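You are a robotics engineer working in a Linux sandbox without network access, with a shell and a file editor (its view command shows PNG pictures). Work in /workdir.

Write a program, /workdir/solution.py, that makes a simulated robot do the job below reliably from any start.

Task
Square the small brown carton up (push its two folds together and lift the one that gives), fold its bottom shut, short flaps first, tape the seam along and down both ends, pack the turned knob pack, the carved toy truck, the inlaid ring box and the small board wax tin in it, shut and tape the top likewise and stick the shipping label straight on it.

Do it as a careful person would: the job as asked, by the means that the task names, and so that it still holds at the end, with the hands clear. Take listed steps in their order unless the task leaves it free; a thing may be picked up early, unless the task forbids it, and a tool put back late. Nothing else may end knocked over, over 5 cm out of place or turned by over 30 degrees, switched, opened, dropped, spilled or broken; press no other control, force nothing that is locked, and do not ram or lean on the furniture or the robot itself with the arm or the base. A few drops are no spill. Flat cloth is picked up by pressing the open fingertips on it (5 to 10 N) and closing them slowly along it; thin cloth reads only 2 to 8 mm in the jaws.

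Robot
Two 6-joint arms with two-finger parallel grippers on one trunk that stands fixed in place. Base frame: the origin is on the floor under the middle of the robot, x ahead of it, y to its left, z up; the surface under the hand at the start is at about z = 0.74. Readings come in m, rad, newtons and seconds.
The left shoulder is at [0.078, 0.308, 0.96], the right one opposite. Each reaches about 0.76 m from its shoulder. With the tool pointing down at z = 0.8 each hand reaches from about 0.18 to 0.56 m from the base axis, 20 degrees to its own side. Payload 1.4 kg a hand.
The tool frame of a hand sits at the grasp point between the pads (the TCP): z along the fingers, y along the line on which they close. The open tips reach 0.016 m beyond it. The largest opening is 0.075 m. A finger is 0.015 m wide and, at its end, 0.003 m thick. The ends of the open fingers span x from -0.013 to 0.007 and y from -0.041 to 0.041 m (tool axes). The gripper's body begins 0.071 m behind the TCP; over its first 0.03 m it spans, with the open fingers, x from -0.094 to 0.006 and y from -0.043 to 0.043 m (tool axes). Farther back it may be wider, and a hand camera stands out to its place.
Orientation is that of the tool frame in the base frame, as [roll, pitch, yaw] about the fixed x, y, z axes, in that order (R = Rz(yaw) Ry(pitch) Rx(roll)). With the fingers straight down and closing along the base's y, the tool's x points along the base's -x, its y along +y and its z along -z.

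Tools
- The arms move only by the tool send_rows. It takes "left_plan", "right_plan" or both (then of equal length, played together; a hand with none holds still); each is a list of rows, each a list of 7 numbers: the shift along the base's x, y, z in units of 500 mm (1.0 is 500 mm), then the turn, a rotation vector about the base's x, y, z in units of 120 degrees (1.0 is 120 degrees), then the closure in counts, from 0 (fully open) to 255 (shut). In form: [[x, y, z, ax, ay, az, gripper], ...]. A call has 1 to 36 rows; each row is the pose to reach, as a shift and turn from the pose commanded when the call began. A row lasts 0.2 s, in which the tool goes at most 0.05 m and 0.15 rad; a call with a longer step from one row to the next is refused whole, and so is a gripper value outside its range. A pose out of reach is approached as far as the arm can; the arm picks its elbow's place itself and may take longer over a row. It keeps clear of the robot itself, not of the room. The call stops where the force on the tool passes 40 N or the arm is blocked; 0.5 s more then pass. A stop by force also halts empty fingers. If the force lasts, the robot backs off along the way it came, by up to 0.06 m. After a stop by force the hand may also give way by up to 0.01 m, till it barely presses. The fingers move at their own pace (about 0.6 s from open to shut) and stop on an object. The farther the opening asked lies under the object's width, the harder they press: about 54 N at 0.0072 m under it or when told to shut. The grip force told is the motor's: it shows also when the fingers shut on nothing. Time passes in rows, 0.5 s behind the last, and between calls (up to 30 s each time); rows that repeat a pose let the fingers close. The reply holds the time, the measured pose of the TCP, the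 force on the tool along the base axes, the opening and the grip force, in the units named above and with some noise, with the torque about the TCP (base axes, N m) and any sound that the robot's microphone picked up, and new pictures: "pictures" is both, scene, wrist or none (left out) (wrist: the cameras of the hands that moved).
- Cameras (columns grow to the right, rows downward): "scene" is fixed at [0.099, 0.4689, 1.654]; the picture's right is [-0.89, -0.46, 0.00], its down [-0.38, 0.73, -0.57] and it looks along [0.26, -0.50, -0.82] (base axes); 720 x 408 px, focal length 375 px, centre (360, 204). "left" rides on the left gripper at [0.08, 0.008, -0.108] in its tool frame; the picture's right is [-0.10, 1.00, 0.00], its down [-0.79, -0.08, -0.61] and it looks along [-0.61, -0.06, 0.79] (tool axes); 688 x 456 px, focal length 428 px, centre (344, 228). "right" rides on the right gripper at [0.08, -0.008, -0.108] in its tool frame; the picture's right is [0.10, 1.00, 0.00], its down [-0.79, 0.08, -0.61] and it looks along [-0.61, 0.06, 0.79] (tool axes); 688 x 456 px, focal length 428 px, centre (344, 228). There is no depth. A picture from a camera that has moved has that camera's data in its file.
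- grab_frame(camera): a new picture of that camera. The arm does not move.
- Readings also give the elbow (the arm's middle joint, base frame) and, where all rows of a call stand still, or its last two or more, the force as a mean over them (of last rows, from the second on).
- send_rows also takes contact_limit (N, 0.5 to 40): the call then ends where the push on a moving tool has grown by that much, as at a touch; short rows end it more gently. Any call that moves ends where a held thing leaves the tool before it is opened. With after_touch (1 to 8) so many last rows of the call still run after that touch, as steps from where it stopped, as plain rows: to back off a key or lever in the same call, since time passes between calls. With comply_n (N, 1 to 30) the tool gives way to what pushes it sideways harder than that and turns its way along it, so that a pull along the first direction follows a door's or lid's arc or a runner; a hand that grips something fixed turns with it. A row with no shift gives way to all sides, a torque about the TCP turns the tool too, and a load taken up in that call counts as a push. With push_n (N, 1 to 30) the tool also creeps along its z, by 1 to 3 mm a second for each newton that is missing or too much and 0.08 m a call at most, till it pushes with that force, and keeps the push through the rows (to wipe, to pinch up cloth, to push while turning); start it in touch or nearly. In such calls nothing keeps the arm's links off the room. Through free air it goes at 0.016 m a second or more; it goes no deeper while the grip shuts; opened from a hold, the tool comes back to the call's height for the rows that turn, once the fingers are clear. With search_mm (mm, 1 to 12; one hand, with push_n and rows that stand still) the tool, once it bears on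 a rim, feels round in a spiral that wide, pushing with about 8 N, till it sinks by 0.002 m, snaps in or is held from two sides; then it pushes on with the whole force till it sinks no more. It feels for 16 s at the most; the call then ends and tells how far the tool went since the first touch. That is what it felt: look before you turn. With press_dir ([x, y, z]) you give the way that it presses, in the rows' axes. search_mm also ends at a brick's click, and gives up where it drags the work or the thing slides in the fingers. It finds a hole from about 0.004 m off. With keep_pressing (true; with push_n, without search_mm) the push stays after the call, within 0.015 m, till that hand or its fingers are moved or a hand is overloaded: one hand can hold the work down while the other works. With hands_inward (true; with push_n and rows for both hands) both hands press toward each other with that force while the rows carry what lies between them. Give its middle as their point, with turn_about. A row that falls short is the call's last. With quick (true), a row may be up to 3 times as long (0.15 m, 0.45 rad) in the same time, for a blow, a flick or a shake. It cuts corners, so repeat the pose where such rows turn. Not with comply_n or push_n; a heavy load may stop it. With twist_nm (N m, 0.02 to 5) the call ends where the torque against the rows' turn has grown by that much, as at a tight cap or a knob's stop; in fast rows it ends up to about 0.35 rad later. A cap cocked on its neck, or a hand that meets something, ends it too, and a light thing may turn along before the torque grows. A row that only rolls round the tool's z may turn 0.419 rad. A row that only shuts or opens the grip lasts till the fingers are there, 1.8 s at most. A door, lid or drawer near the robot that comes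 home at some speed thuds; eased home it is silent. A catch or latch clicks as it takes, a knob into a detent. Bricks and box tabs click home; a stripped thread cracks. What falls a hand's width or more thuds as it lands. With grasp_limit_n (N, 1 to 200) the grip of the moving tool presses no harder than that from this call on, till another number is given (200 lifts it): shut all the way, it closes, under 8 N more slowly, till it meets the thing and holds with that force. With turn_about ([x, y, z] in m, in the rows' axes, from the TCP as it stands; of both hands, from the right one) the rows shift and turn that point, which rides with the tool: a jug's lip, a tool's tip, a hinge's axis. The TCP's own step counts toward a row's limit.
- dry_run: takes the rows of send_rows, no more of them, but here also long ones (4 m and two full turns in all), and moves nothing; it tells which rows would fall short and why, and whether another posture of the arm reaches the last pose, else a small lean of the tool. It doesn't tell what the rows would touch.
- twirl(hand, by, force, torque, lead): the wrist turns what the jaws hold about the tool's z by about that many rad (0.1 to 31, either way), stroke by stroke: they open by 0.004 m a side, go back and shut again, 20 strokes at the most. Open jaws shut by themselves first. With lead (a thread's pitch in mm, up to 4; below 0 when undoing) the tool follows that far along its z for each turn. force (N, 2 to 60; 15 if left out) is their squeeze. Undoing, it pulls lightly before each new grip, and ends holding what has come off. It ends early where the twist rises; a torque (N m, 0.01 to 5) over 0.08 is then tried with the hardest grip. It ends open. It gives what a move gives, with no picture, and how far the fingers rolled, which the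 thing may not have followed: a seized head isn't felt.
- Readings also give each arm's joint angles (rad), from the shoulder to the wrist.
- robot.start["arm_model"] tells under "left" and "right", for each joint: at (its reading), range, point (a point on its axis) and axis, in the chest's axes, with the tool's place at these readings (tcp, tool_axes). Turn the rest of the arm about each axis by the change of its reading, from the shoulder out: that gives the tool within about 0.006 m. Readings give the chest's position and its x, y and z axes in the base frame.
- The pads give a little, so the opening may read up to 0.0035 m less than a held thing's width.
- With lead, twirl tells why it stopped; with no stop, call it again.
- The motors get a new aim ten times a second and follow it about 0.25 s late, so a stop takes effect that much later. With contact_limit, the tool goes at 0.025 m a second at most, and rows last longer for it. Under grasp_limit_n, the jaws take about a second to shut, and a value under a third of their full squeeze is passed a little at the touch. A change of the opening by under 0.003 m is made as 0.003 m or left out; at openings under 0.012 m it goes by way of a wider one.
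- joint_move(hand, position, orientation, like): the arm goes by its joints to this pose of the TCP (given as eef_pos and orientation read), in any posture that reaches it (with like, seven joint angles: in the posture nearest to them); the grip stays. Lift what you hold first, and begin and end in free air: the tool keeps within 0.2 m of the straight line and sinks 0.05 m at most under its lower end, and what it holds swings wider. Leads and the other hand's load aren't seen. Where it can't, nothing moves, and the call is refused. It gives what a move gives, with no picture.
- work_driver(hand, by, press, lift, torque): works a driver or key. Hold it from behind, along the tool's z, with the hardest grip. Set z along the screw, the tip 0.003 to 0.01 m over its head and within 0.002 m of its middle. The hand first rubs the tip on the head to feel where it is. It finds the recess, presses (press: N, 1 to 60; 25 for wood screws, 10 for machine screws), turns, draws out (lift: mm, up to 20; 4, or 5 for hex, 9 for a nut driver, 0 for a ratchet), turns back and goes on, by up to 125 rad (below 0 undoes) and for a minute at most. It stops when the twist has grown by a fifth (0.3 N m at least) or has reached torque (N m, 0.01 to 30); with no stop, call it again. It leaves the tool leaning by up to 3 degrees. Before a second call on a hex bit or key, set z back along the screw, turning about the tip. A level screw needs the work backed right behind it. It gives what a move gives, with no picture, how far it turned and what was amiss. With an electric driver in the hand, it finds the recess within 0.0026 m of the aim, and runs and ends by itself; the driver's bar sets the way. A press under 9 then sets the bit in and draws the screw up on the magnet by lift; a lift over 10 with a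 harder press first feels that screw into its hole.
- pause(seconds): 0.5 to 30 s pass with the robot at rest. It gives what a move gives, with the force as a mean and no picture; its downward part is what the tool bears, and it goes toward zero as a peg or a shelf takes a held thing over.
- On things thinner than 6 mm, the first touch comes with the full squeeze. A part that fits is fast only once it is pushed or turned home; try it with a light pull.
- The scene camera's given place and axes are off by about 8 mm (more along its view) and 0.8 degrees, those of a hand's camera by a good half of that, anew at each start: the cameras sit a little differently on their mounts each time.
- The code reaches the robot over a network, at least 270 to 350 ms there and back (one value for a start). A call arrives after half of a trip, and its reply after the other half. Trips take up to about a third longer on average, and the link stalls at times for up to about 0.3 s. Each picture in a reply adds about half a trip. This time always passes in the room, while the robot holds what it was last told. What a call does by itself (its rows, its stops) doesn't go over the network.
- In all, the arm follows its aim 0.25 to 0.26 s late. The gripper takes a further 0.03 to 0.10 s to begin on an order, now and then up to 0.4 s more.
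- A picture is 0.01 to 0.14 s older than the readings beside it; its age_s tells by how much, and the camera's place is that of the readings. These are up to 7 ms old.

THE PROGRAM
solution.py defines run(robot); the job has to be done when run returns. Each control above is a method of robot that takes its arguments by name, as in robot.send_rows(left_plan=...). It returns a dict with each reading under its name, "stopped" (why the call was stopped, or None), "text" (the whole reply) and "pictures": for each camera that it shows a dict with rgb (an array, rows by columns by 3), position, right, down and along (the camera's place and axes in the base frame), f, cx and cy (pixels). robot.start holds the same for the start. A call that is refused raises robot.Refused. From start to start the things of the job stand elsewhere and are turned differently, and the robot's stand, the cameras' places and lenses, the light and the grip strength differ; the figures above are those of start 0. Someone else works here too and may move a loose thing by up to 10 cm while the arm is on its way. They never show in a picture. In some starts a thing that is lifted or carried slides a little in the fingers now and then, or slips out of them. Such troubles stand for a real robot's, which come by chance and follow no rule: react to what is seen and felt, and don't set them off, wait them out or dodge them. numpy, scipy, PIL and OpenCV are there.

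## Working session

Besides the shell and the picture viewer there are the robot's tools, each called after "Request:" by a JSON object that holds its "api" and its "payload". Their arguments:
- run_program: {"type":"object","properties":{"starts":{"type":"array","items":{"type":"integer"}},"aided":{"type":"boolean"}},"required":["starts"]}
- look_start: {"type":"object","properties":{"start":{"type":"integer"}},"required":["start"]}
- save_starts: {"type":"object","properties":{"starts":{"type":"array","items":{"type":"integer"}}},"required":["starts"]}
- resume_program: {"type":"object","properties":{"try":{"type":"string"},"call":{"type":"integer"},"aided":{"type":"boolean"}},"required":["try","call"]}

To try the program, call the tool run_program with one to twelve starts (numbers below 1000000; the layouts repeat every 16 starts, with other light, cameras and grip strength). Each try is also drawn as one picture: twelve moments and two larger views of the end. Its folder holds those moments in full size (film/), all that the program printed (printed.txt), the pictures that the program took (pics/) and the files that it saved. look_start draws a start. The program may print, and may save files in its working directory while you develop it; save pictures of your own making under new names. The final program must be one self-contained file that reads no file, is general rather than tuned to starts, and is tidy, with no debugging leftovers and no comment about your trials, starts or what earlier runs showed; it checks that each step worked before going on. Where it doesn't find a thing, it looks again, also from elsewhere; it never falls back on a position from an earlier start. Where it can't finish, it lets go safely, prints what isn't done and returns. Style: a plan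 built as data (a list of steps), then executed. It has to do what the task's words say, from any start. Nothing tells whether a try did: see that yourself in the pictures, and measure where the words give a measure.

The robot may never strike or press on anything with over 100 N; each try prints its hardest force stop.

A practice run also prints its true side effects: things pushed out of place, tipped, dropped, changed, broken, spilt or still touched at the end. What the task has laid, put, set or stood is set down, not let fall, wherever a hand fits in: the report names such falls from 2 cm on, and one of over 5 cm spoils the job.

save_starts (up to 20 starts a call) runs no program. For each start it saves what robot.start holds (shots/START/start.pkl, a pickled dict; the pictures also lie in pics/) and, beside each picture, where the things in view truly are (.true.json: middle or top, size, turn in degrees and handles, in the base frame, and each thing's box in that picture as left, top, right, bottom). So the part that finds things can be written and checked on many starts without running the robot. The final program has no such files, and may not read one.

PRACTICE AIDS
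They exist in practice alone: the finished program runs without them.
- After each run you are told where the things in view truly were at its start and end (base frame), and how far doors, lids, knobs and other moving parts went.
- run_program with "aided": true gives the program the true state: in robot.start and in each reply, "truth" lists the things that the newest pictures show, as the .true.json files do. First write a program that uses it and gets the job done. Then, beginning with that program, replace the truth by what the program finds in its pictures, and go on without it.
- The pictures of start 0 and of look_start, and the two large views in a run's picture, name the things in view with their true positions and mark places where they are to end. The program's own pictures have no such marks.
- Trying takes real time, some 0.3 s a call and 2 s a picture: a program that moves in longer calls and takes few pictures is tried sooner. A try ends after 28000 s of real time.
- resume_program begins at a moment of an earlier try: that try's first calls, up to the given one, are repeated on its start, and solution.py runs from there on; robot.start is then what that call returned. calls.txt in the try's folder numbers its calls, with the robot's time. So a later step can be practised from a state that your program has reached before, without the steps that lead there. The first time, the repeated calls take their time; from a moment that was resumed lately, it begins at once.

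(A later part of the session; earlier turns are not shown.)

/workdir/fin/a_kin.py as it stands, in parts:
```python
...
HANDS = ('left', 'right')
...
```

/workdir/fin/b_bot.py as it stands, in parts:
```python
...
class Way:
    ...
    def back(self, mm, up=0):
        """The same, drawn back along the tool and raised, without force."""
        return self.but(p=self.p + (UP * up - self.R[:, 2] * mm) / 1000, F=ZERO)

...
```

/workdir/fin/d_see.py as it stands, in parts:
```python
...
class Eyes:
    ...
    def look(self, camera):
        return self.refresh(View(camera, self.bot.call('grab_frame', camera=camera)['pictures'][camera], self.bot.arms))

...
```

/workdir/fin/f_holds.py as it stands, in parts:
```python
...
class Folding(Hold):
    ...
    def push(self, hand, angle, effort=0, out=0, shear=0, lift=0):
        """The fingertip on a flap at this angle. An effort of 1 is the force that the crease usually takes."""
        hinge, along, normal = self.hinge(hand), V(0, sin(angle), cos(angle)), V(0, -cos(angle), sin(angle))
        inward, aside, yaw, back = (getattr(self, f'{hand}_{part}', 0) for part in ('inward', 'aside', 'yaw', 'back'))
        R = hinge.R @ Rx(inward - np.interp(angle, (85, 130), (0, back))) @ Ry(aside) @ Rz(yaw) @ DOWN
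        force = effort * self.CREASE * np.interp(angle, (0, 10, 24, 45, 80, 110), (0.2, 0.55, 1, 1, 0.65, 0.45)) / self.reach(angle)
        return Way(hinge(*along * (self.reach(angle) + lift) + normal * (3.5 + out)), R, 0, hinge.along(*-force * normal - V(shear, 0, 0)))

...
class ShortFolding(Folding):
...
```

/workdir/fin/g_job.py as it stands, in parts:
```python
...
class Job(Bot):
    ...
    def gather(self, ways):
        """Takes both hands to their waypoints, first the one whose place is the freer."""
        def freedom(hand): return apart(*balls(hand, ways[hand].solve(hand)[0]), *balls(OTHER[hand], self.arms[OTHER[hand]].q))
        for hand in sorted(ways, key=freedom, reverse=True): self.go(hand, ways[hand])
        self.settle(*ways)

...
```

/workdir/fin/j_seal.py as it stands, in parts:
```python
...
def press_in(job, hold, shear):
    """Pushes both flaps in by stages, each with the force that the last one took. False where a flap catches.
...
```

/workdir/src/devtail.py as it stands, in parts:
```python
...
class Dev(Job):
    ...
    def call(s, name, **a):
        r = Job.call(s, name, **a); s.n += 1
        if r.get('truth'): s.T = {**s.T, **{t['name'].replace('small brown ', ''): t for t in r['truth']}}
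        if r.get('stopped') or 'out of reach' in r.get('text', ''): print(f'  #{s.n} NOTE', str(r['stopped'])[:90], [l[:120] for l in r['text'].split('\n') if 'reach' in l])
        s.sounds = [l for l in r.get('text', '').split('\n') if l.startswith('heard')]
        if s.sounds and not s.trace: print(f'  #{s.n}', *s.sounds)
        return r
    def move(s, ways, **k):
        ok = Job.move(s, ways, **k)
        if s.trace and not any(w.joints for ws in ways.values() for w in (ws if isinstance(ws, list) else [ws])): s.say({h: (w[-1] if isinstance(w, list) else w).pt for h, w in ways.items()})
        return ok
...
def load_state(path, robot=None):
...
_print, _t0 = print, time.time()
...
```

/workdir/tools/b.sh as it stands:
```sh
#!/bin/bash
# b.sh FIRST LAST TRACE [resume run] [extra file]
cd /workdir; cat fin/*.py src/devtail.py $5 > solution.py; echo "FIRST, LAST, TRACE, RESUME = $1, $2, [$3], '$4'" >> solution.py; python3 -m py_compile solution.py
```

```bash
cd /workdir && cat > /tmp/e3.py <<'E'
def run(robot):
    job = load_state('/workdir/runs/085_start0/s13.pkl', robot); globals()['FOLDS']=False
    ShortFolding.DEEP=137
    hold = job.hold(ShortFolding)
    def pushes(*steps): return {hand: [hold.push(hand, *step) for step in steps] for hand in HANDS}
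    def say(w):
        job.eyes.look('scene'); job.eyes.look('right'); _print(w, job.reply.get('time_s'), [t['now'] for n,t in sorted(job.T.items()) if 'top flap' in n and ('left' in n or 'right' in n)])
    job.gather({hand: hold.push(hand, 0, 0, 24).back(0, 30) for hand in HANDS})
    job.move(pushes((0, 0, 24), (0, 0, 5)), step=15)
    for k,waits in enumerate(([7],[7],[30],[30,30,30],[1],[1],[1])):
        for shear in hold.SHEARS:
            if press_in(job, hold, shear): break
            job.move(pushes((80, 0.8), (62, 0.4)), step=8); _print('retry',shear)
        for w in waits: job.call('pause', seconds=w)
        say(f'deep {waits}')
        job.move(pushes(*[(angle,) for angle in np.linspace(hold.DEEP, 66, 4)[1:]]), step=15,hold=2)
        say('  rest')
        if k in (0,3): job.call('pause', seconds=30); say('  later')
E
tools/b.sh 0 0 "" "" /tmp/e3.py; cat /tmp/p2.py
```

```text
exec(open('/workdir/tools/lays.py').read())
from scipy.optimize import minimize
def pts(gap):
    P=[]
    for side in (-1,1):
        for back in (0,10,20,32,46,60,75,87):
            fl=np.interp(back,(0,46,75),(3,14,25))
            for x in np.linspace(-max(9,8+back*0.98),6,2+back//20): P+=[(x,side*(gap/2+y),16-back) for y in (0,fl)]
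    return np.vstack([np.array(P),PALM*1000+V(1,0,0)*(PALM[:,:1]>0.05)*4])

Z={'knob pack':33,'toy truck':35,'ring box':35,'wax tin':28};AL={'knob pack':25,'toy truck':5,'ring box':10,'wax tin':2}
PTS={n:pts(JAWS[n]+9) for n in GOODS};CC={n:np.vstack([disc(28,0),disc(28,30)])[::2] if n=='wax tin' else skin(shape(n,ZERO),0.02)*1000-UP*TABLE*1000 for n in GOODS}
CS=[Carton(s,False,90,lower=[90]*4) for s in ((.44,-.098,-40),(.416,-.15,-40))];CB=[c.boxes() for c in CS]
def margins(u,names,hands,show=False):
    out={};placed=[]
    for n,hand,(x,y,pitch,cant,al) in zip(names,hands,u.reshape(4,5)):
        L,W,H=GOODS[n];T=Rx(cant);s=np.sign(cant)
        o=V(x,y-s*W/2,7)+T@V(0,s*W/2,0);R=T@tool(0,pitch);p=o+T@V(al,0,Z[n])
        P=p+PTS[n]@R.T;C=CC[n];C=np.vstack([o+C@T.T,V(x,y,7)+C]);low=P[P[:,2]<185]
        out[n]=dict(xp=110-low[:,0].max(),xm=110+low[:,0].min(),yp=75-low[:,1].max(),ym=75+low[:,1].min(),wall=min(110-abs(C[:,0]).max(),75-abs(C[:,1]).max())+3)
        for m,(c,h) in placed:
            out[n]['f '+m[:4]]=outside(P-c,h).min()+3;out[n]['t '+m[:4]]=outside(C-c,h).min()+3
        out[n]['arm']=min(arm_room(hand,Way(c.frame(*p),c.frame.R@R,pt=ZERO).solve(hand)[0],b).min() for c,b in zip(CS,CB))*1000+3
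        out[n]['q']=min(Way(c.frame(*p)+UP*.05,c.frame.R@R,pt=ZERO).solve(hand)[1] for c in CS[:2 if hand=='right' else 1])*80
        placed.append((n,(V(x,y,7+H/2),V(L,W,H)/2)))
    if show:
        for n,v in zip(names,u.reshape(4,5)): print('  ',n,fmt(v),' '.join(f'{k}={a:.0f}' for k,a in out[n].items() if a<8))
    return np.array([a for o in out.values() for a in o.values()])
K,Tr,Rb,W=GOODS;res=[]
S=dict(Bp=(-22,44,-12,22,0),Bm=(-12,-22,-4,0,0),Ap=(66,42,36,20,0),Am=(62,-26,34,-5,0))
jobs=[(names,order) for names in itertools.permutations(GOODS) for order in (('Bp','Bm','Ap','Am'),) if ({names[0],names[2]}!={K,Tr} and {names[1],names[3]}!={K,Tr})]
for names,order in jobs[int(sys.argv[1])::2]:
    u0=np.ravel([S[o] for o in order]).astype(float)+.1;hands=['right']*4
    f=least_squares(lambda u:np.r_[np.exp(-np.maximum(margins(u,names,hands),-20)/5)*8,u[3::5]/40,np.maximum(abs(u[4::5])-[AL[n] for n in names],0)],u0,max_nfev=25);res.append((f.cost,names,f.x))
for c,names,x in sorted(res,key=lambda r:r[0])[:2]: print(round(c));margins(x,names,hands,True)
```

Request:
{"api": "resume_program", "payload": {"try": "085_start0", "call": 519, "aided": true}}

```text
start 0: the program ran to its end; ended at 1494 s after 104 calls; force stops 0; side effects: none; picture: runs/095_start0/film.png
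truly, at the start (base frame, m): small brown carton middle [0.506, -0.221, 0.742], turned -89.0 degrees; turned knob pack middle [0.447, 0.208, 0.758], turned -175.0 degrees; small brown carton inside top [0.461, -0.222, 0.818], turned -89.0 degrees; carved toy truck middle [0.492, 0.017, 0.759], turned 97.0 degrees; inlaid ring box middle [0.363, -0.055, 0.759], turned -13.0 degrees; small board wax tin middle [0.323, 0.085, 0.755], turned -37.0 degrees; shipping label middle [0.594, 0.043, 0.815], turned -102.0 degrees; small brown carton left bottom flap middle [0.42, -0.188, 0.748], turned to 0.0 degrees (shut 90.0, open 0.0); small brown carton front bottom flap middle [0.417, -0.223, 0.742], turned to 0.0 degrees (shut 90.0, open 0.0); small brown carton left wall middle [0.505, -0.186, 0.748], turned to 2.0 degrees (shut 90.0, open 0.0); small brown carton back bottom flap middle [0.42, -0.373, 0.751], turned to 0.0 degrees (shut 90.0, open 0.0); small brown carton back wall middle [0.509, -0.371, 0.751], turned to 178.0 degrees (shut 90.0, open 0.0); small brown carton left top flap middle [0.59, -0.184, 0.748], turned to 0.0 degrees (shut 90.0, open 0.0); small brown carton front top flap middle [0.595, -0.219, 0.742], turned to 0.0 degrees (shut 90.0, open 0.0); small brown carton back top flap middle [0.598, -0.369, 0.751], turned to 0.0 degrees (shut 90.0, open 0.0); label feeder middle [0.619, 0.038, 0.777], turned -102.0 degrees
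truly, at the end (base frame, m): small brown carton middle [0.453, -0.028, 0.792], turned -32.0 degrees; turned knob pack middle [0.447, 0.208, 0.758], turned -175.0 degrees; small brown carton inside top [0.413, -0.094, 0.748], turned -32.0 degrees; carved toy truck middle [0.557, 0.187, 0.759], turned 96.0 degrees; inlaid ring box middle [0.336, 0.179, 0.759], turned -13.0 degrees; small board wax tin middle [0.323, 0.085, 0.755], turned -37.0 degrees; shipping label middle [0.594, 0.043, 0.815], turned -102.0 degrees; small brown carton right top flap middle [0.476, -0.133, 0.835], turned to 95.8 degrees (shut 90.0, open 0.0); small brown carton left top flap middle [0.35, -0.055, 0.845], turned to 81.5 degrees (shut 90.0, open 0.0); small brown carton front top flap middle [0.455, -0.026, 0.881], turned to -3.9 degrees (shut 90.0, open 0.0); small brown carton right wall middle [0.508, -0.153, 0.793], turned to 89.9 degrees (shut 90.0, open 0.0); small brown carton left wall middle [0.318, -0.035, 0.793], turned to 89.9 degrees (shut 90.0, open 0.0); small brown carton back top flap middle [0.372, -0.16, 0.881], turned to -1.5 degrees (shut 90.0, open 0.0); small brown carton right bottom flap middle [0.475, -0.133, 0.746], turned to 89.7 degrees (shut 90.0, open 0.0); small brown carton back wall middle [0.372, -0.159, 0.793], turned to 90.1 degrees (shut 90.0, open 0.0); small brown carton left bottom flap middle [0.35, -0.055, 0.746], turned to 89.7 degrees (shut 90.0, open 0.0)
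truly, parts that move: small brown carton left bottom flap turns from 90 (shut) to 0 (open) degrees: 0 at the start, 0 to 89.9 on the way, 89.7 at the end; small brown carton front bottom flap turns from 90 (shut) to 0 (open) degrees: 0 at the start, 0 to 90.3 on the way, 89.9 at the end; small brown carton left wall turns from 90 (shut) to 0 (open) degrees: 2 at the start, 2 to 89.9 on the way, 89.9 at the end; small brown carton back bottom flap turns from 90 (shut) to 0 (open) degrees: 0 at the start, 0 to 90.1 on the way, 90 at the end; small brown carton back wall turns from 90 (shut) to 0 (open) degrees: 178 at the start, 90.1 to 178 on the way, 90.1 at the end; small brown carton left top flap turns from 90 (shut) to 0 (open) degrees: 0 at the start, 0 to 134.9 on the way, 81.5 at the end; small brown carton front top flap turns from 90 (shut) to 0 (open) degrees: 0 at the start, -3.9 to 0 on the way, -3.9 at the end; small brown carton back top flap turns from 90 (shut) to 0 (open) degrees: 0 at the start, -4 to 2 on the way, -1.5 at the end
retry 2.8
deep [7] None [131.6, 147.1]
  rest None [78.9, 88.8]
  later None [78.9, 88.8]
deep [7] None [134.1, 156.9]
  rest None [81.0, 95.3]
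deep [30] None [133.3, 139.1]
  rest None [81.0, 95.3]
deep [30, 30, 30] None [130.4, 140.1]
  rest None [81.0, 95.3]
  later None [81.0, 95.3]
retry 2.8
retry 1.5
deep [1] None [131.8, 157.3]
  rest None [81.0, 95.6]
deep [1] None [134.1, 142.0]
  rest None [81.1, 95.6]
deep [1] None [134.9, 157.6]
  rest None [81.5, 95.8]
```

```bash
cd /workdir; ls; wc -l fin/*.py; cp -r fin bak/fin_1310; cat tools/b.sh; cat src/devtail.py
```

```text
__pycache__
bak
fin
pics
runs
shots
solution.py
src
start0
tools
   203 fin/a_kin.py
   218 fin/b_bot.py
    77 fin/c_things.py
   266 fin/d_see.py
   141 fin/e_find.py
   341 fin/f_holds.py
   183 fin/g_job.py
   156 fin/h_carry.py
   144 fin/i_carton.py
   110 fin/j_seal.py
    90 fin/k_pack.py
    91 fin/l_label.py
    63 fin/z_plan.py
  2083 total
#!/bin/bash
# b.sh FIRST LAST TRACE [resume run] [extra file]
cd /workdir; cat fin/*.py src/devtail.py $5 > solution.py; echo "FIRST, LAST, TRACE, RESUME = $1, $2, [$3], '$4'" >> solution.py; python3 -m py_compile solution.py

# ======== dev
import os, pickle, sys, time
def fmt(v, k=0): return '[' + ' '.join(f'{x:.{k}f}' for x in v) + ']'
def _slim(v):
    w = copy.copy(v)
    for k in ('light', 'strength', 'hue', 'brown', 'hidden'): vars(w).pop(k, None)
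    return w
FOLDS = True
class Dev(Job):
    n = 0; T = {}; trace = False; shots = []
    def call(s, name, **a):
        r = Job.call(s, name, **a); s.n += 1
        if r.get('truth'): s.T = {**s.T, **{t['name'].replace('small brown ', ''): t for t in r['truth']}}
        if r.get('stopped') or 'out of reach' in r.get('text', ''): print(f'  #{s.n} NOTE', str(r['stopped'])[:90], [l[:120] for l in r['text'].split('\n') if 'reach' in l])
        s.sounds = [l for l in r.get('text', '').split('\n') if l.startswith('heard')]
        if s.sounds and not s.trace: print(f'  #{s.n}', *s.sounds)
        return r
    def move(s, ways, **k):
        ok = Job.move(s, ways, **k)
        if s.trace and not any(w.joints for ws in ways.values() for w in (ws if isinstance(ws, list) else [ws])): s.say({h: (w[-1] if isinstance(w, list) else w).pt for h, w in ways.items()})
        return ok
    def log(s, c, share, views):
        s.views = views; o = f'  see #{s.n} {fmt(c.spot * V(1000, 1000, 1))} {share:.2f} n{len(views)}'
        if c.skew > 20: o += f' sk{c.skew:.0f} {fmt(c.upper)}'
        if 'carton' in s.T:
            t = s.T['carton']; m = panels(c.middle, c.skew, c.upper, c.lower)
            k = min((0, 2), key=lambda k: norm(m[3 * k][0] - t['centre'])); o += f" err{fmt((m[3 * k][0] - t['centre']) @ c.frame.R * 1000)}{wrap(c.spot[2] - t['yaw'], 180):.0f}"
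        print(o)
    def log_layout(s, plans): a = s.layout; print('  layout', *[fmt(x * [1000, 1000, 1]) for x in (a.flat, a.standing, a.tipping, a.laid)], fmt([p.left_over for p in plans], 1))
    def log_hold(s, h): print(' ', type(h).__name__, ' '.join(f'{getattr(h, n):.{0 if abs(c[1]) > 1 else 2}f}' for n, c in h.CHOICES.items()), f'| {h.left_over:.1f}')
    def log_choice(s, name, b):
        t = f'  {name[:4]} #{s.n} {b[0]:.1f} ' + (f'{b[1][0]}{deg(math.acos(-b[2].R[2, 2])):.0f}' + fmt(s.spots[name] * V(1000, 1000, 1)) + fmt(b[3] * V(1000, 1000, 1)) if len(b) > 1 else '')
        if t != getattr(s, 'said', ''): print(t)
        s.said = t
    def log_fold(s, a, f, k):
        if FOLDS: print(' ', fmt(a), fmt(f, 1), fmt(k), *[f"{t['now']:.0f}" for n, t in sorted(s.T.items()) if 'now' in t and 'flap' in n and 8 < t['now'] and abs(t['now'] - 90) > .35], end=';')
    def log_text(s, t): 'by_right' in t or 'direct' in t or print(' ', t)
    def shot(s, im):
        s.shots = s.shots + [cv2.resize(np.ascontiguousarray(im), (344, 228), interpolation=cv2.INTER_AREA)]
        rows = [np.hstack((s.shots + [s.shots[0] * 0] * 3)[k:k + 4]) for k in range(0, len(s.shots), 4)]; cv2.imwrite('peek.png', np.vstack(rows)[..., ::-1])
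    def log_tape(s, c, views):
        print('  tape', fmt(c, 2), s.state()); at = s.carton.frame; e = 113.5
        u, y = np.meshgrid(np.arange(-200, 201, 1.), np.arange(-75, 76, 1.)); X = at.origin + np.stack([np.clip(u, -e, e), y, s.carton.rim + BOARD - np.maximum(abs(u) - e, 0)], -1) @ at.R.T / 1000
        N = np.stack([np.sign(u) * (abs(u) > e), 0 * u, 1. * (abs(u) <= e)], -1) @ at.R.T; out = np.zeros((*u.shape, 3))
        for m in (u < -e, abs(u) <= e, u > e):
            def worth(v): d = v.p - X[m]; return np.nan_to_num(laid_on(v, v.light * 0 + 1, X) [m] * (d * N[m]).sum(-1) / norm(d, axis=-1)).mean()
            v = max(views, key=worth); uv = v.px(X).astype('float32'); im = cv2.remap(v.rgb, uv[..., 0], uv[..., 1], cv2.INTER_LINEAR)[m].astype(float)
            out[m] = im * 150 / np.percentile(im.max(1), 60).clip(10)
        for k in range(0, 81, 20): out[:8, [int(200 + e + k), int(200 - e - k)]] = 255
        s.shot(out.clip(0, 255).astype('uint8'))
    def log_hang(s, x, share, views, boxes):
        t = s.T.get('shipping label'); print('  hang', fmt(x, 1), f'{share:.2f}', t and wrap(t['yaw'] + 90 - s.T['carton']['yaw'], 180))
        for v in views:
            im = v.rgb.copy(); cv2.polylines(im, [cv2.convexHull(v.px(corners(boxes)[0]).astype('int32'))], True, (255, 0, 255)); s.shot(im)
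    def say(s, pts):
        o = f'#{s.n}'; at = s.carton.frame
        for h, pt in pts.items():
            a = s.arms[h]; o += f" {h[0]}{fmt(at.local(a.pose(pt)[0]))} F{fmt(a.exerts(pt) @ at.R)}" + (f' g{a.gap:.0f}' if 0.5 < a.gap < 73 else '')
        now = s.state(); print(o, now if now != getattr(s, 'was', '') else '', *s.sounds); s.was = now
    def state(s):
        T = s.T
        o = ' '.join(f"{''.join(w[0] for w in n.split()[1:-1])}{'W' if 'wall' in n else ''}={t['now']:.0f}" for n, t in sorted(T.items()) if 'now' in t and abs(t['now']) >= 1.5 and n not in ('carton back wall', 'carton right wall') and (s.carton.lower.min() < 45 or 'bottom' not in n))
        if 'carton' in T: o += f" c{fmt(V(*T['carton']['centre']) * 1000)}{T['carton']['yaw']:.0f}/{T['carton']['tilt']}"
        return o
def _enc(o):
    if isinstance(o, (Arm, Eyes, Carton, Frame, Way, View, Hold)): return ('@', type(o).__name__, {k: _enc(v) for k, v in vars(_slim(o) if isinstance(o, View) else o).items() if k != 'bot'})
    if isinstance(o, dict): return {k: _enc(v) for k, v in o.items()}
    if isinstance(o, (list, tuple)): return type(o)(map(_enc, o))
    return o
def _dec(o):
    if isinstance(o, tuple) and len(o) == 3 and isinstance(o[0], str) and o[0] == '@':
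        x = object.__new__(globals()[o[1]]); vars(x).update(_dec(o[2])); return x
    if isinstance(o, dict): return {k: _dec(v) for k, v in o.items()}
    if isinstance(o, (list, tuple)): return type(o)(map(_dec, o))
    return o
def save_state(job, path, views=False):
    pickle.dump(_enc({k: v for k, v in vars(job).items() if k not in ('robot', 'reply', 'left', 'right', 'trace', 'shots') and (views or k != 'views')}), open(path, 'wb'))
def load_state(path, robot=None):
    job = Dev(robot) if robot else object.__new__(Dev)
    vars(job).update(_dec(pickle.load(open(path, 'rb')))); job.eyes.bot = job; job.left, job.right = job.arms['left'], job.arms['right']
    job.heard = ''; vars(job).setdefault('holding', {})
    if job.layout and not hasattr(job.layout, 'laid'):
        L = job.layout; L.tip_x, L.tip_y, L.tip_yaw = L.tipping - L.standing
        job.layout = Arrangement([getattr(L, n, c[0]) for n, c in Arrangement.CHOICES.items()], known={})
    if robot:
        for a in job.arms.values(): a.take(robot.start)
    return job
_print, _t0 = print, time.time()
def print(*a, **k):
    with open(os.environ.get('LOG', 'log.txt'), 'a') as f: _print(*a, **k, file=f)
if os.getcwd() == '/workdir' and os.path.basename(sys.argv[0]) != 'solution.py' and 'TOOLS' in globals(): print = _print
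def run(robot):
    import traceback
    job = load_state(f'/workdir/runs/{RESUME}/s{FIRST}.pkl', robot) if RESUME else Dev(robot)
    for k, (what, *step) in enumerate(PLAN):
        if not FIRST <= k <= LAST: continue
        job.trace = k in TRACE; t = time.process_time()
        try: ok = work(job, *step)
        except Exception: ok = False; job.trouble = traceback.format_exc()[-700:]
        if not ok:
            print(f'FAILED {k} {what} #{job.n}:', job.trouble); _print(f'FAILED {k} {what} #{job.n}:', job.trouble); save_state(job, 'fail.pkl', True); return
        save_state(job, f's{k + 1}.pkl', True); vars(job).pop('views', None)
        print(f'{k} {what} #{job.n} cpu{time.process_time() - t:.0f} real{time.time() - _t0:.0f}', job.state() if job.trace else '')
    _print('done')
```

```bash
cd /workdir; cat fin/a_kin.py fin/b_bot.py
```

```text
"""Squares up a flat carton, shuts and tapes its bottom, packs it, shuts and tapes its top and labels it.

The work is listed in PLAN at the end of the file. Lengths are metres in the base frame. Places on a
thing are millimetres in that thing's Frame, and angles that are written out are degrees.
"""
import copy
import itertools
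import math

import cv2
import numpy as np
from numpy.linalg import norm
from scipy.optimize import least_squares
from scipy.spatial.transform import Rotation

rad, deg = math.radians, math.degrees


class Trouble(Exception):
    """A step cannot go on."""


# ---------------------------------------------------------------- geometry

def V(*a): return np.array(a, float)
def unit(v): return np.asarray(v, float) / norm(v)
def rotv(v): return cv2.Rodrigues(np.asarray(v, float))[0]
def logR(R): return Rotation.from_matrix(R).as_rotvec()
def sin(a): return math.sin(rad(a))
def cos(a): return math.cos(rad(a))
def heading(v): return deg(math.atan2(v[1], v[0]))
def wrap(a, period=360): return (a + period / 2) % period - period / 2
def Rx(a): c, s = cos(a), sin(a); return np.array([[1, 0, 0], [0, c, -s], [0, s, c]])
def Ry(a): c, s = cos(a), sin(a); return np.array([[c, 0, s], [0, 1, 0], [-s, 0, c]])
def Rz(a): c, s = cos(a), sin(a); return np.array([[c, -s, 0], [s, c, 0], [0, 0, 1]])


TABLE = 0.74
ZERO, UP, LEVEL = V(0, 0, 0), V(0, 0, 1), np.eye(3)
DOWN = np.diag(V(-1, 1, -1))
SIGNS = np.array(list(itertools.product((-1, 1), repeat=3)), float)
BALL = np.array([unit(v) for v in itertools.product((-1, 0, 1), repeat=3) if any(v)])


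class Frame:
    """A place and a turn. Called with millimetres along its axes, it gives that point in the base frame."""

    def __init__(self, origin, R): self.origin, self.R = V(*origin), R
    def __call__(self, x=0, y=0, z=0): return self.origin + self.R @ V(x, y, z) / 1000
    def along(self, x=0, y=0, z=0): return self.R @ V(x, y, z)
    def local(self, p): return (p - self.origin) @ self.R * 1000
    def box(self, middle, size, turn=LEVEL): return self(*middle), self.R @ turn, V(*size) / 2000
    def spot(self): return V(*self.origin[:2], heading(self.R[:, 0]))


def on_table(x, y, yaw=0): return Frame((x, y, TABLE), Rz(yaw))
def shifted(spot, x=0, y=0, turn=0): return V(*on_table(*spot)(x, y)[:2], spot[2] + turn)


def corners(boxes):
    """The eight corners of each box. A box is its middle, its axes and its half sizes."""
    return np.array([c + (SIGNS * h) @ A.T for c, A, h in boxes])


def outside(X, half):
    """The signed distance of points from a box about the origin."""
    d = np.abs(X) - half
    return np.sqrt((np.maximum(d, 0) ** 2).sum(-1)) + np.minimum(d.max(-1), 0)


def distance(X, boxes):
    """How far each point stays from the nearest of the boxes."""
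    if not boxes: return np.ones(len(X))
    c, A, h = map(np.array, zip(*boxes))
    return outside((X - c[:, None]) @ A, h[:, None]).min(0)


def skin(boxes, gap=0.025):
    """Points along the edges of boxes."""
    return np.vstack([np.linspace(C[i], C[j], int(norm(C[i] - C[j]) / gap) + 2) for C in corners(boxes) for i, j in EDGES])


EDGES = [(i, j) for i in range(8) for j in range(i) if bin(i ^ j).count('1') == 1]

# ---------------------------------------------------------------- the arms

HANDS = ('left', 'right')
SIDE = {'left': 1, 'right': -1}
OTHER = {'left': 'right', 'right': 'left'}
Q_LOW = V(-2.583, -1.536, 0.035, -1.536, 0.035, -2.059)
Q_HIGH = V(3.019, 2.059, 3.054, 1.536, 3.107, 2.059)
UPPER, FORE, FORE_UP, WRIST = 0.264, math.hypot(0.245, 0.06), math.atan2(0.06, 0.245), 0.074
WRIST_TO_TCP = V(0.044, 0, 0.1663)
TIP = V(-0.002, 0, 0.016)                       # the end of the shut fingers, in the tool frame
STIFF = V(65, 65, 65, 12, 10, 10)               # N m per rad by which a joint trails its aim
DRAG = V(4.5, 10, 8.5, 7.5, 6, 7) / 1000        # rad by which friction holds a joint back
SHELF = (V(-0.1, 0, 0.8335), LEVEL, V(0.265, 0.42, 0.0115))
MAST = (V(-0.3, 0, 0.8), LEVEL, V(0.268, 0.074, 0.45))
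HULL = np.array([(x, side * y, z, r) for x, y, z, r in (      # the hand as the robot sees it when it keeps clear of itself
    (-40, 0, -115, 25), (-112, 0, -128, 17), (-78, 47, -45, 13), (-8, 49, -37, 12), (-47, 71, -100, 10), (88, 0, -109, 16),
    (44, 0, -133, 9), (-49, 27, -5, 9), (3, 29, 13, 8)) for side in {1, -1 if y else 1}]) / 1000


def shoulder(hand): return V(0.06, 0.3 * SIDE[hand], 0.96)


def tool(az=0, tilt=0, roll=0):
    """The tool leaning by tilt from straight down so that it points towards az, then rolled."""
    return Rz(az) @ Ry(-tilt) @ DOWN @ Rz(roll)


def chain(hand, q):
    """The tool's place and turn, and a point on each joint's axis with that axis."""
    s, base = SIDE[hand], shoulder(hand)
    Z = Rz(-s * deg(q[0])); start = base + Z[:, 0] * 0.02
    elbow = start + Z @ V(math.sin(q[1]), 0, math.cos(q[1])) * UPPER
    a = q[1] + q[2] - math.pi / 2
    wrist = elbow + Z @ V(math.cos(a - FORE_UP), 0, -math.sin(a - FORE_UP)) * FORE
    A = Z @ Ry(deg(a + q[3]) - 90); B = A @ Rx(s * (deg(q[4]) - 90)); R = B @ Rz(s * deg(q[5])) @ DOWN
    ball = wrist - A[:, 2] * WRIST
    return (ball + R @ WRIST_TO_TCP, R, np.array([base, start, elbow, wrist, ball, ball]),
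            np.array([V(0, 0, -s), Z[:, 1], Z[:, 1], Z[:, 1], s * A[:, 0], s * B[:, 2]]))


def fk(hand, q): return chain(hand, q)[:2]


def jacobian(hand, q, pt=ZERO):
    """How the tool point pt moves with each joint."""
    p, R, points, axes = chain(hand, q)
    return np.cross(axes, p + R @ pt - points).T


def ik(hand, p, R):
    """Joint angles, and the margin in rad to the nearest limit (negative: out of reach)."""
    s = SIDE[hand]; w = p - R @ WRIST_TO_TCP - shoulder(hand)
    yaw = math.atan2(w[1], w[0]); M = Rz(-deg(yaw)) @ R @ DOWN
    swing = -math.asin(max(-1, min(1, M[1, 2]))); pitch = math.atan2(M[0, 2], M[2, 2])
    x = math.hypot(w[0], w[1]) - 0.02 + WRIST * math.sin(pitch); z = w[2] + WRIST * math.cos(pitch)
    d = math.hypot(x, z)
    bend = math.acos(max(-1, min(1, (d * d - UPPER ** 2 - FORE ** 2) / (2 * UPPER * FORE))))
    lift = math.atan2(x, z) - math.atan2(FORE * math.sin(bend), UPPER + FORE * math.cos(bend))
    q = V(-s * yaw, lift, bend + FORE_UP, pitch - lift - bend - FORE_UP + math.pi, s * swing + math.pi / 2,
          s * math.atan2(M[1, 0], M[1, 1]))
    return q, min((q - Q_LOW).min(), (Q_HIGH - q).min(), (UPPER + FORE - d - 0.01) * 6)


def links(hand, q):
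    """The arm without its hand as balls: their middles and radii. The last is the motor that juts out of the wrist."""
    _, _, P, axes = chain(hand, q)
    middles = [P[2], 0.55 * P[2] + 0.45 * P[3], 0.22 * P[2] + 0.78 * P[3], P[3], P[4], P[4] + SIDE[hand] * axes[4] * 0.07]
    return np.array(middles), V(0.04, 0.05, 0.04, 0.045, 0.036, 0.038)


def balls(hand, q):
    """Arm and hand as the balls that the robot keeps clear of itself."""
    (p, R), (X, r) = fk(hand, q), links(hand, q)
    return np.vstack([X[:5], p + HULL[:, :3] @ R.T]), np.r_[r[:5], HULL[:, 3]]


def arm_room(hand, q, boxes):
    """How far each of an arm's links stays from the boxes."""
    X, r = links(hand, q)
    return distance(X, boxes) - r


def leeway(hand, X, r):
    """How far an arm's balls stay from the robot's own body, beyond the gap that the robot keeps."""
    post = outside(X - shoulder(hand) + UP * 0.08, UP * 0.08) - 0.057
    return (np.minimum(distance(X, [SHELF, MAST]), post) - r).min() - 0.011


def apart(X, r, Y, s):
    """How far two arms' balls stay from each other, beyond the gap that the robot keeps."""
    return (norm(X[:, None] - Y, axis=2) - r[:, None] - s).min() - 0.016


def finger_points(gap, side):
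    """Points on the skin of one finger, in the tool frame."""
    P = []
    for back in (0, 10, 20, 32, 44, 56, 70, 87):
        flare = min(3 + 0.18 * min(back, 20) + 0.65 * max(back - 20, 0), 30)
        for x in np.linspace(-max(9, 8 + back * 0.98), 6, 2 + back // 20):
            P += [(x, side * (gap * 500 + y), 16 - back) for y in (0, flare)]
    return np.array(P) / 1000


PALM = np.array([(x, y, z) for z in (-71, -101) for x in np.linspace(-94, 6, 6) for y in (-43, -22, 0, 22, 43)]
                + [(-44 + 31 * cos(a), 31 * sin(a), z) for z in (-120, -145, -170) for a in range(0, 360, 45)]
                + [(x, 0, -128 + x / 8) for x in (0, 20, 40, 60)]
                + [(80 + x, y, -108 + z) for x in (-18, 18) for y in (-22, 22) for z in (-22, 8)]) / 1000
FINGER, FINGER_SIDE = np.vstack([finger_points(0, -1), finger_points(0, 1)]), np.repeat((-1, 1), len(finger_points(0, 1)))


def hand_points(gap):
    """Points on the skin of a hand, in the tool frame."""
    return np.vstack([FINGER + np.outer(FINGER_SIDE, V(0, gap / 2, 0)), PALM])


def counts(gap):
    """The closure that gives this opening, in mm."""
    return int(round(np.interp(gap, (0, 16.6, 27, 40, 45.6, 51, 61, 75), (255, 200, 160, 120, 100, 80, 50, 0))))

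# ---------------------------------------------------------------- moving

class Way:
    """A waypoint: the tool point pt at p, the tool turned to R, the fingers gap mm open, exerting the force F at pt.

    None keeps what is. With joints, the way there is straight in joint angles rather than in space.
    """

    def __init__(self, p=None, R=None, gap=None, F=ZERO, pt=TIP, joints=False):
        self.p, self.R, self.gap, self.F, self.pt, self.joints = p, R, gap, V(*F), pt, joints

    def but(self, **changes):
        other = copy.copy(self); vars(other).update(changes)
        return other

    def back(self, mm, up=0):
        """The same, drawn back along the tool and raised, without force."""
        return self.but(p=self.p + (UP * up - self.R[:, 2] * mm) / 1000, F=ZERO)

    def solve(self, hand): return ik(hand, self.p - self.R @ self.pt, self.R)


def joint_way(hand, q, gap=None): return Way(*fk(hand, q), gap, pt=ZERO, joints=True)


class Arm:
    """One arm: where it is meant to be, and the aim that puts it there in spite of soft joints and friction."""

    def __init__(self, hand, reply):
        self.hand = hand
        self.offset = np.zeros(6)       # true joint angles less the readings
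        self.take(reply); self.reset(); self.release()
        self.opening = 75 if self.gap > 70 else 0

    def take(self, reply):
        self.read = V(*reply[self.hand + '_eef_pos']), Rotation.from_euler('xyz', reply[self.hand + '_orientation']).as_matrix()
        self.q_read = ik(self.hand, *self.read)[0]
        self.gap = reply[self.hand + '_finger_gap'] * 1000

    def reset(self):
        self.sent, self.q = self.read, self.q_read + self.offset
        self.slip, self.trim, self.push = np.zeros((3, 6))

    def release(self):
        self.load = None                # where a held weight acts, in the tool frame, and that weight
        self.held = np.zeros((0, 3))    # points on a held thing, in the tool frame

    def holds(self): return self.load is not None and self.gap > 10

    def pose(self, pt=TIP):
        p, R = fk(self.hand, self.q_read + self.offset)
        return p + R @ pt, R

    def goal(self, pt=TIP):
        p, R = fk(self.hand, self.q)
        return Way(p + R @ pt, R, pt=pt)

    def give(self, q, pt, F): return jacobian(self.hand, q, pt).T @ F / STIFF

    def exerts(self, pt=TIP):
        """The force that the hand exerts at pt, from how far the joints trail their aim."""
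        q = self.q_read + self.offset
        trail = ik(self.hand, *self.sent)[0] - self.q_read - self.slip * DRAG
        if self.load: trail -= self.give(q, self.load[0], UP * self.load[1])
        return np.linalg.lstsq(jacobian(self.hand, q, pt).T / (STIFF * DRAG)[:, None], trail / DRAG, rcond=None)[0]

    def solve(self, p, R, pt):
        q = ik(self.hand, p - R @ pt, R)[0]
        if norm(fk(self.hand, q)[0] + R @ pt - p) > 1e-4 or (q - self.offset < Q_LOW).any() or (q - self.offset > Q_HIGH).any():
            raise Trouble(f'the {self.hand} arm cannot reach {np.round(p, 3)}')
        return q

    def ends(self, way):
        now = self.goal(way.pt)
        return now.p, now.R, now.p if way.p is None else way.p, now.R if way.R is None else way.R

    def count(self, way, step, turn):
        p0, R0, p1, R1 = self.ends(way)
        joints = abs(self.solve(p1, R1, way.pt) - self.q).max()
        return math.ceil(max(norm(p1 - p0) * 1000 / step, norm(logR(R1 @ R0.T)) / turn, joints / turn, 1) - 1e-6)

    def rows(self, way, n):
        p0, R0, p1, R1 = self.ends(way); turn = logR(R1 @ R0.T)
        q0, q1 = self.q, self.solve(p1, R1, way.pt)
        push0, push1 = self.push, self.give(q1, way.pt, way.F)
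        if way.gap is not None: self.opening = way.gap
        rows = []
        for k in np.arange(1, n + 1) / n:
            q = q0 + (q1 - q0) * k if way.joints else self.solve(p0 + (p1 - p0) * k, rotv(turn * k) @ R0, way.pt)
            self.slip = np.clip(self.slip + (q - self.q) / 0.003, -1, 1)
            self.trim = self.trim * np.exp(-abs(q - self.q) / 0.015)
            self.q, self.push = q, push0 + (push1 - push0) * k
            aim = q - self.offset + self.slip * DRAG + self.push + self.trim
            if self.load: aim += self.give(q, self.load[0], UP * self.load[1])
            rows.append((*fk(self.hand, np.clip(aim, Q_LOW + 0.003, Q_HIGH - 0.003)), counts(self.opening)))
        return rows


def clearance(hand, q, points, boxes, other=None):
    """How far an arm stays from the table and the boxes; the robot's own parts count with a 15 mm bonus."""
    p, R = fk(hand, q); X, r = balls(hand, q); P = p + points @ R.T
    own = min(leeway(hand, X, r), apart(X, r, *other) if other else 1)
    return min(own + 0.015, P[:, 2].min() - TABLE, distance(P, boxes).min(), arm_room(hand, q, boxes).min())


class Bot:
    """Both arms, and the calls that move them."""

    def __init__(self, robot):
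        self.robot, self.reply = robot, robot.start
        self.arms = {hand: Arm(hand, robot.start) for hand in HANDS}
        self.left, self.right = self.arms.values()
        self.rng, self.heard = np.random.default_rng(0), ''
        self.near, self.sides = 0.35, (-0.6, 0.3)       # the table's near edge (x), and its right and left edges (y)

    def call(self, name, **args):
        self.reply = getattr(self.robot, name)(**args)
        if 'left_eef_pos' in self.reply:
            for arm in self.arms.values(): arm.take(self.reply)
        self.heard += ''.join(line for line in self.reply.get('text', '').splitlines() if line.startswith('heard'))
        return self.reply

    def move(self, ways, step=30, turn=0.12, hold=0, **options):
        """Plays each hand's waypoints together, in rows of step mm. False where the robot stopped them."""
        ways = {self.arms[h]: w if isinstance(w, list) else [w] for h, w in ways.items()}
        rows, before = {a: [] for a in ways}, {a: dict(vars(a)) for a in ways}
        try:
            for k in range(max(map(len, ways.values()))):
                now = {a: w[k] for a, w in ways.items() if k < len(w)}
                n = max(a.count(w, step, turn) for a, w in now.items())
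                for a in ways: rows[a] += a.rows(now[a], n) if a in now else rows[a][-1:] * n
        except Trouble:
            for a in ways: vars(a).update(before[a])
            raise
        short = [{a: (*a.sent, 0) for a in ways}]
        for row in zip(*rows.values()):
            pairs = {a: (p0, R0, p - p0, logR(R @ R0.T), grip) for (a, (p0, R0, _)), (p, R, grip) in zip(short[-1].items(), row)}
            n = math.ceil(max(max(norm(d) / 0.048, norm(t) / 0.145, 0.001) for _, _, d, t, _ in pairs.values()))
            short += [{a: (p + d * j / n, rotv(t * j / n) @ R, grip) for a, (p, R, d, t, grip) in pairs.items()} for j in range(1, n + 1)]
        short = short[1:] + short[-1:] * hold
        for k in range(0, len(short), 36):
            part = short[k:k + 36]
            plans = {a.hand + '_plan': [[*map(float, (p - a.sent[0]) / 0.5), *map(float, logR(R @ a.sent[1].T) / rad(120)), grip]
                                        for p, R, grip in (row[a] for row in part)] for a in ways}
            self.call('send_rows', **plans, **options)
            if self.reply['stopped'] or 'out of reach' in self.reply['text']:
                for a in self.arms.values() if self.reply['stopped'] else ways: a.reset()
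                for a in ways:
                    if f'({a.hand} hand): the held thing left' in (self.reply['stopped'] or ''): a.release()
                return False
            for a in ways: a.sent = part[-1][a][:2]
        return True

    def play(self, ways, **options):
        """Like move, where the work cannot go on after a stop."""
        if not self.move(ways, **options) and self.reply['stopped']: raise Trouble(self.reply['stopped'].split(';')[0])

    def settle(self, *hands, within=1.5, tries=2):
        """Takes out what is left between goal and readings, in free air."""
        for _ in range(tries):
            off = [a for a in map(self.arms.get, hands) if norm(a.pose()[0] - a.goal().p) > within / 1000]
            if not off: return
            for a in off:
                miss = a.q - a.q_read - a.offset
                miss *= abs(miss) > 0.002
                slip = np.where(miss == 0, a.slip, np.sign(miss))
                a.trim, a.slip = a.trim + miss * (0.5 + 0.5 * (slip * a.slip > 0.5)), slip
            self.move({a.hand: Way() for a in off}, hold=1)

    def route(self, hand, goal, gap, boxes, wanted):
        """Joint postures that lead a hand to the posture goal, clear of the boxes and of the other arm.

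        What the hand holds stays over the table.
        """
        arm = self.arms[hand]; other = balls(OTHER[hand], self.arms[OTHER[hand]].q)
        points = np.vstack([hand_points(gap / 1000), hand_points(arm.gap / 1000)[:len(FINGER)], arm.held])
        ends = [(fk(hand, q), clearance(hand, q, points, boxes, other)) for q in (arm.q, goal)]

        def free(q):
            p = fk(hand, q)[0]
            need = min([wanted] + [c - 0.004 + 0.15 * norm(p - p0) for (p0, _), c in ends])
            over_table = not arm.load or p[0] > min(self.near + 0.06, *(p0[0] - 0.01 for (p0, _), _ in ends))
            return over_table and clearance(hand, q, points, boxes, other) > need

        def open_between(a, b): return all(map(free, np.linspace(a, b, int(abs(b - a).max() / 0.045) + 3)[1:-1]))

        def shortened(path):
            k = next(k for k in range(len(path) - 1, 0, -1) if k == 1 or open_between(path[0], path[k]))
            return [path[k]] + (shortened(path[k:]) if k + 1 < len(path) else [])

        def guesses(k):
            """Postures about k from the ends of the way, or that far above it."""
            (p, R), _ = ends[self.rng.integers(2)]
            q, margin = ik(hand, p + (UP - R[:, 2] * self.rng.uniform() + self.rng.normal(size=3) * 0.5) * k, rotv(self.rng.normal(size=3) * k * 2) @ R)
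            yield arm.q + (goal - arm.q) * np.clip(self.rng.uniform(-0.3, 1.3), 0, 1) + V(0, -2.2, self.rng.uniform(-1, 1), 0, 0, 0) * k
            if margin > 0.08: yield from (q, q + (goal - arm.q) * self.rng.uniform(-0.6, 0.6) * (self.rng.random(6) < 0.5))

        if open_between(arm.q, goal): return [goal]
        trees = [[arm.q]], [[goal]]     # the free paths from each end
        for spread in np.linspace(0.02, 0.3, 300):
            for q in guesses(spread * self.rng.uniform(0.3, 1.5)):
                if (q < Q_LOW + 0.08).any() or (q > Q_HIGH - 0.08).any() or not free(q): continue
                reached = []
                for paths in trees:
                    nearest = sorted(paths, key=lambda path: norm((path[-1] - q) * V(1, 1, 1, 0.6, 0.6, 0.4)))[:2]
                    path = next((path for path in nearest if open_between(path[-1], q)), None)
                    if path: paths.append(path + [q]); reached.append(path)
                if len(reached) == 2: return shortened(reached[0] + [q] + reached[1][::-1])
        raise Trouble(f'the {hand} hand finds no free way')

    def travel(self, hand, way, boxes, turn=0.13):
        """Takes a hand through free air to a waypoint."""
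        arm = self.arms[hand]; gap = arm.opening if way.gap is None else way.gap
        for wanted in (0.025, 0.045, 0.06):
            path = self.route(hand, arm.solve(way.p, way.R, way.pt), gap, boxes, wanted)
            if self.move({hand: [joint_way(hand, q, gap) for q in path]}, step=45, turn=turn, hold=1): return
            if self.reply['stopped']: break
        raise Trouble(f'the {hand} hand was stopped on its way')
```

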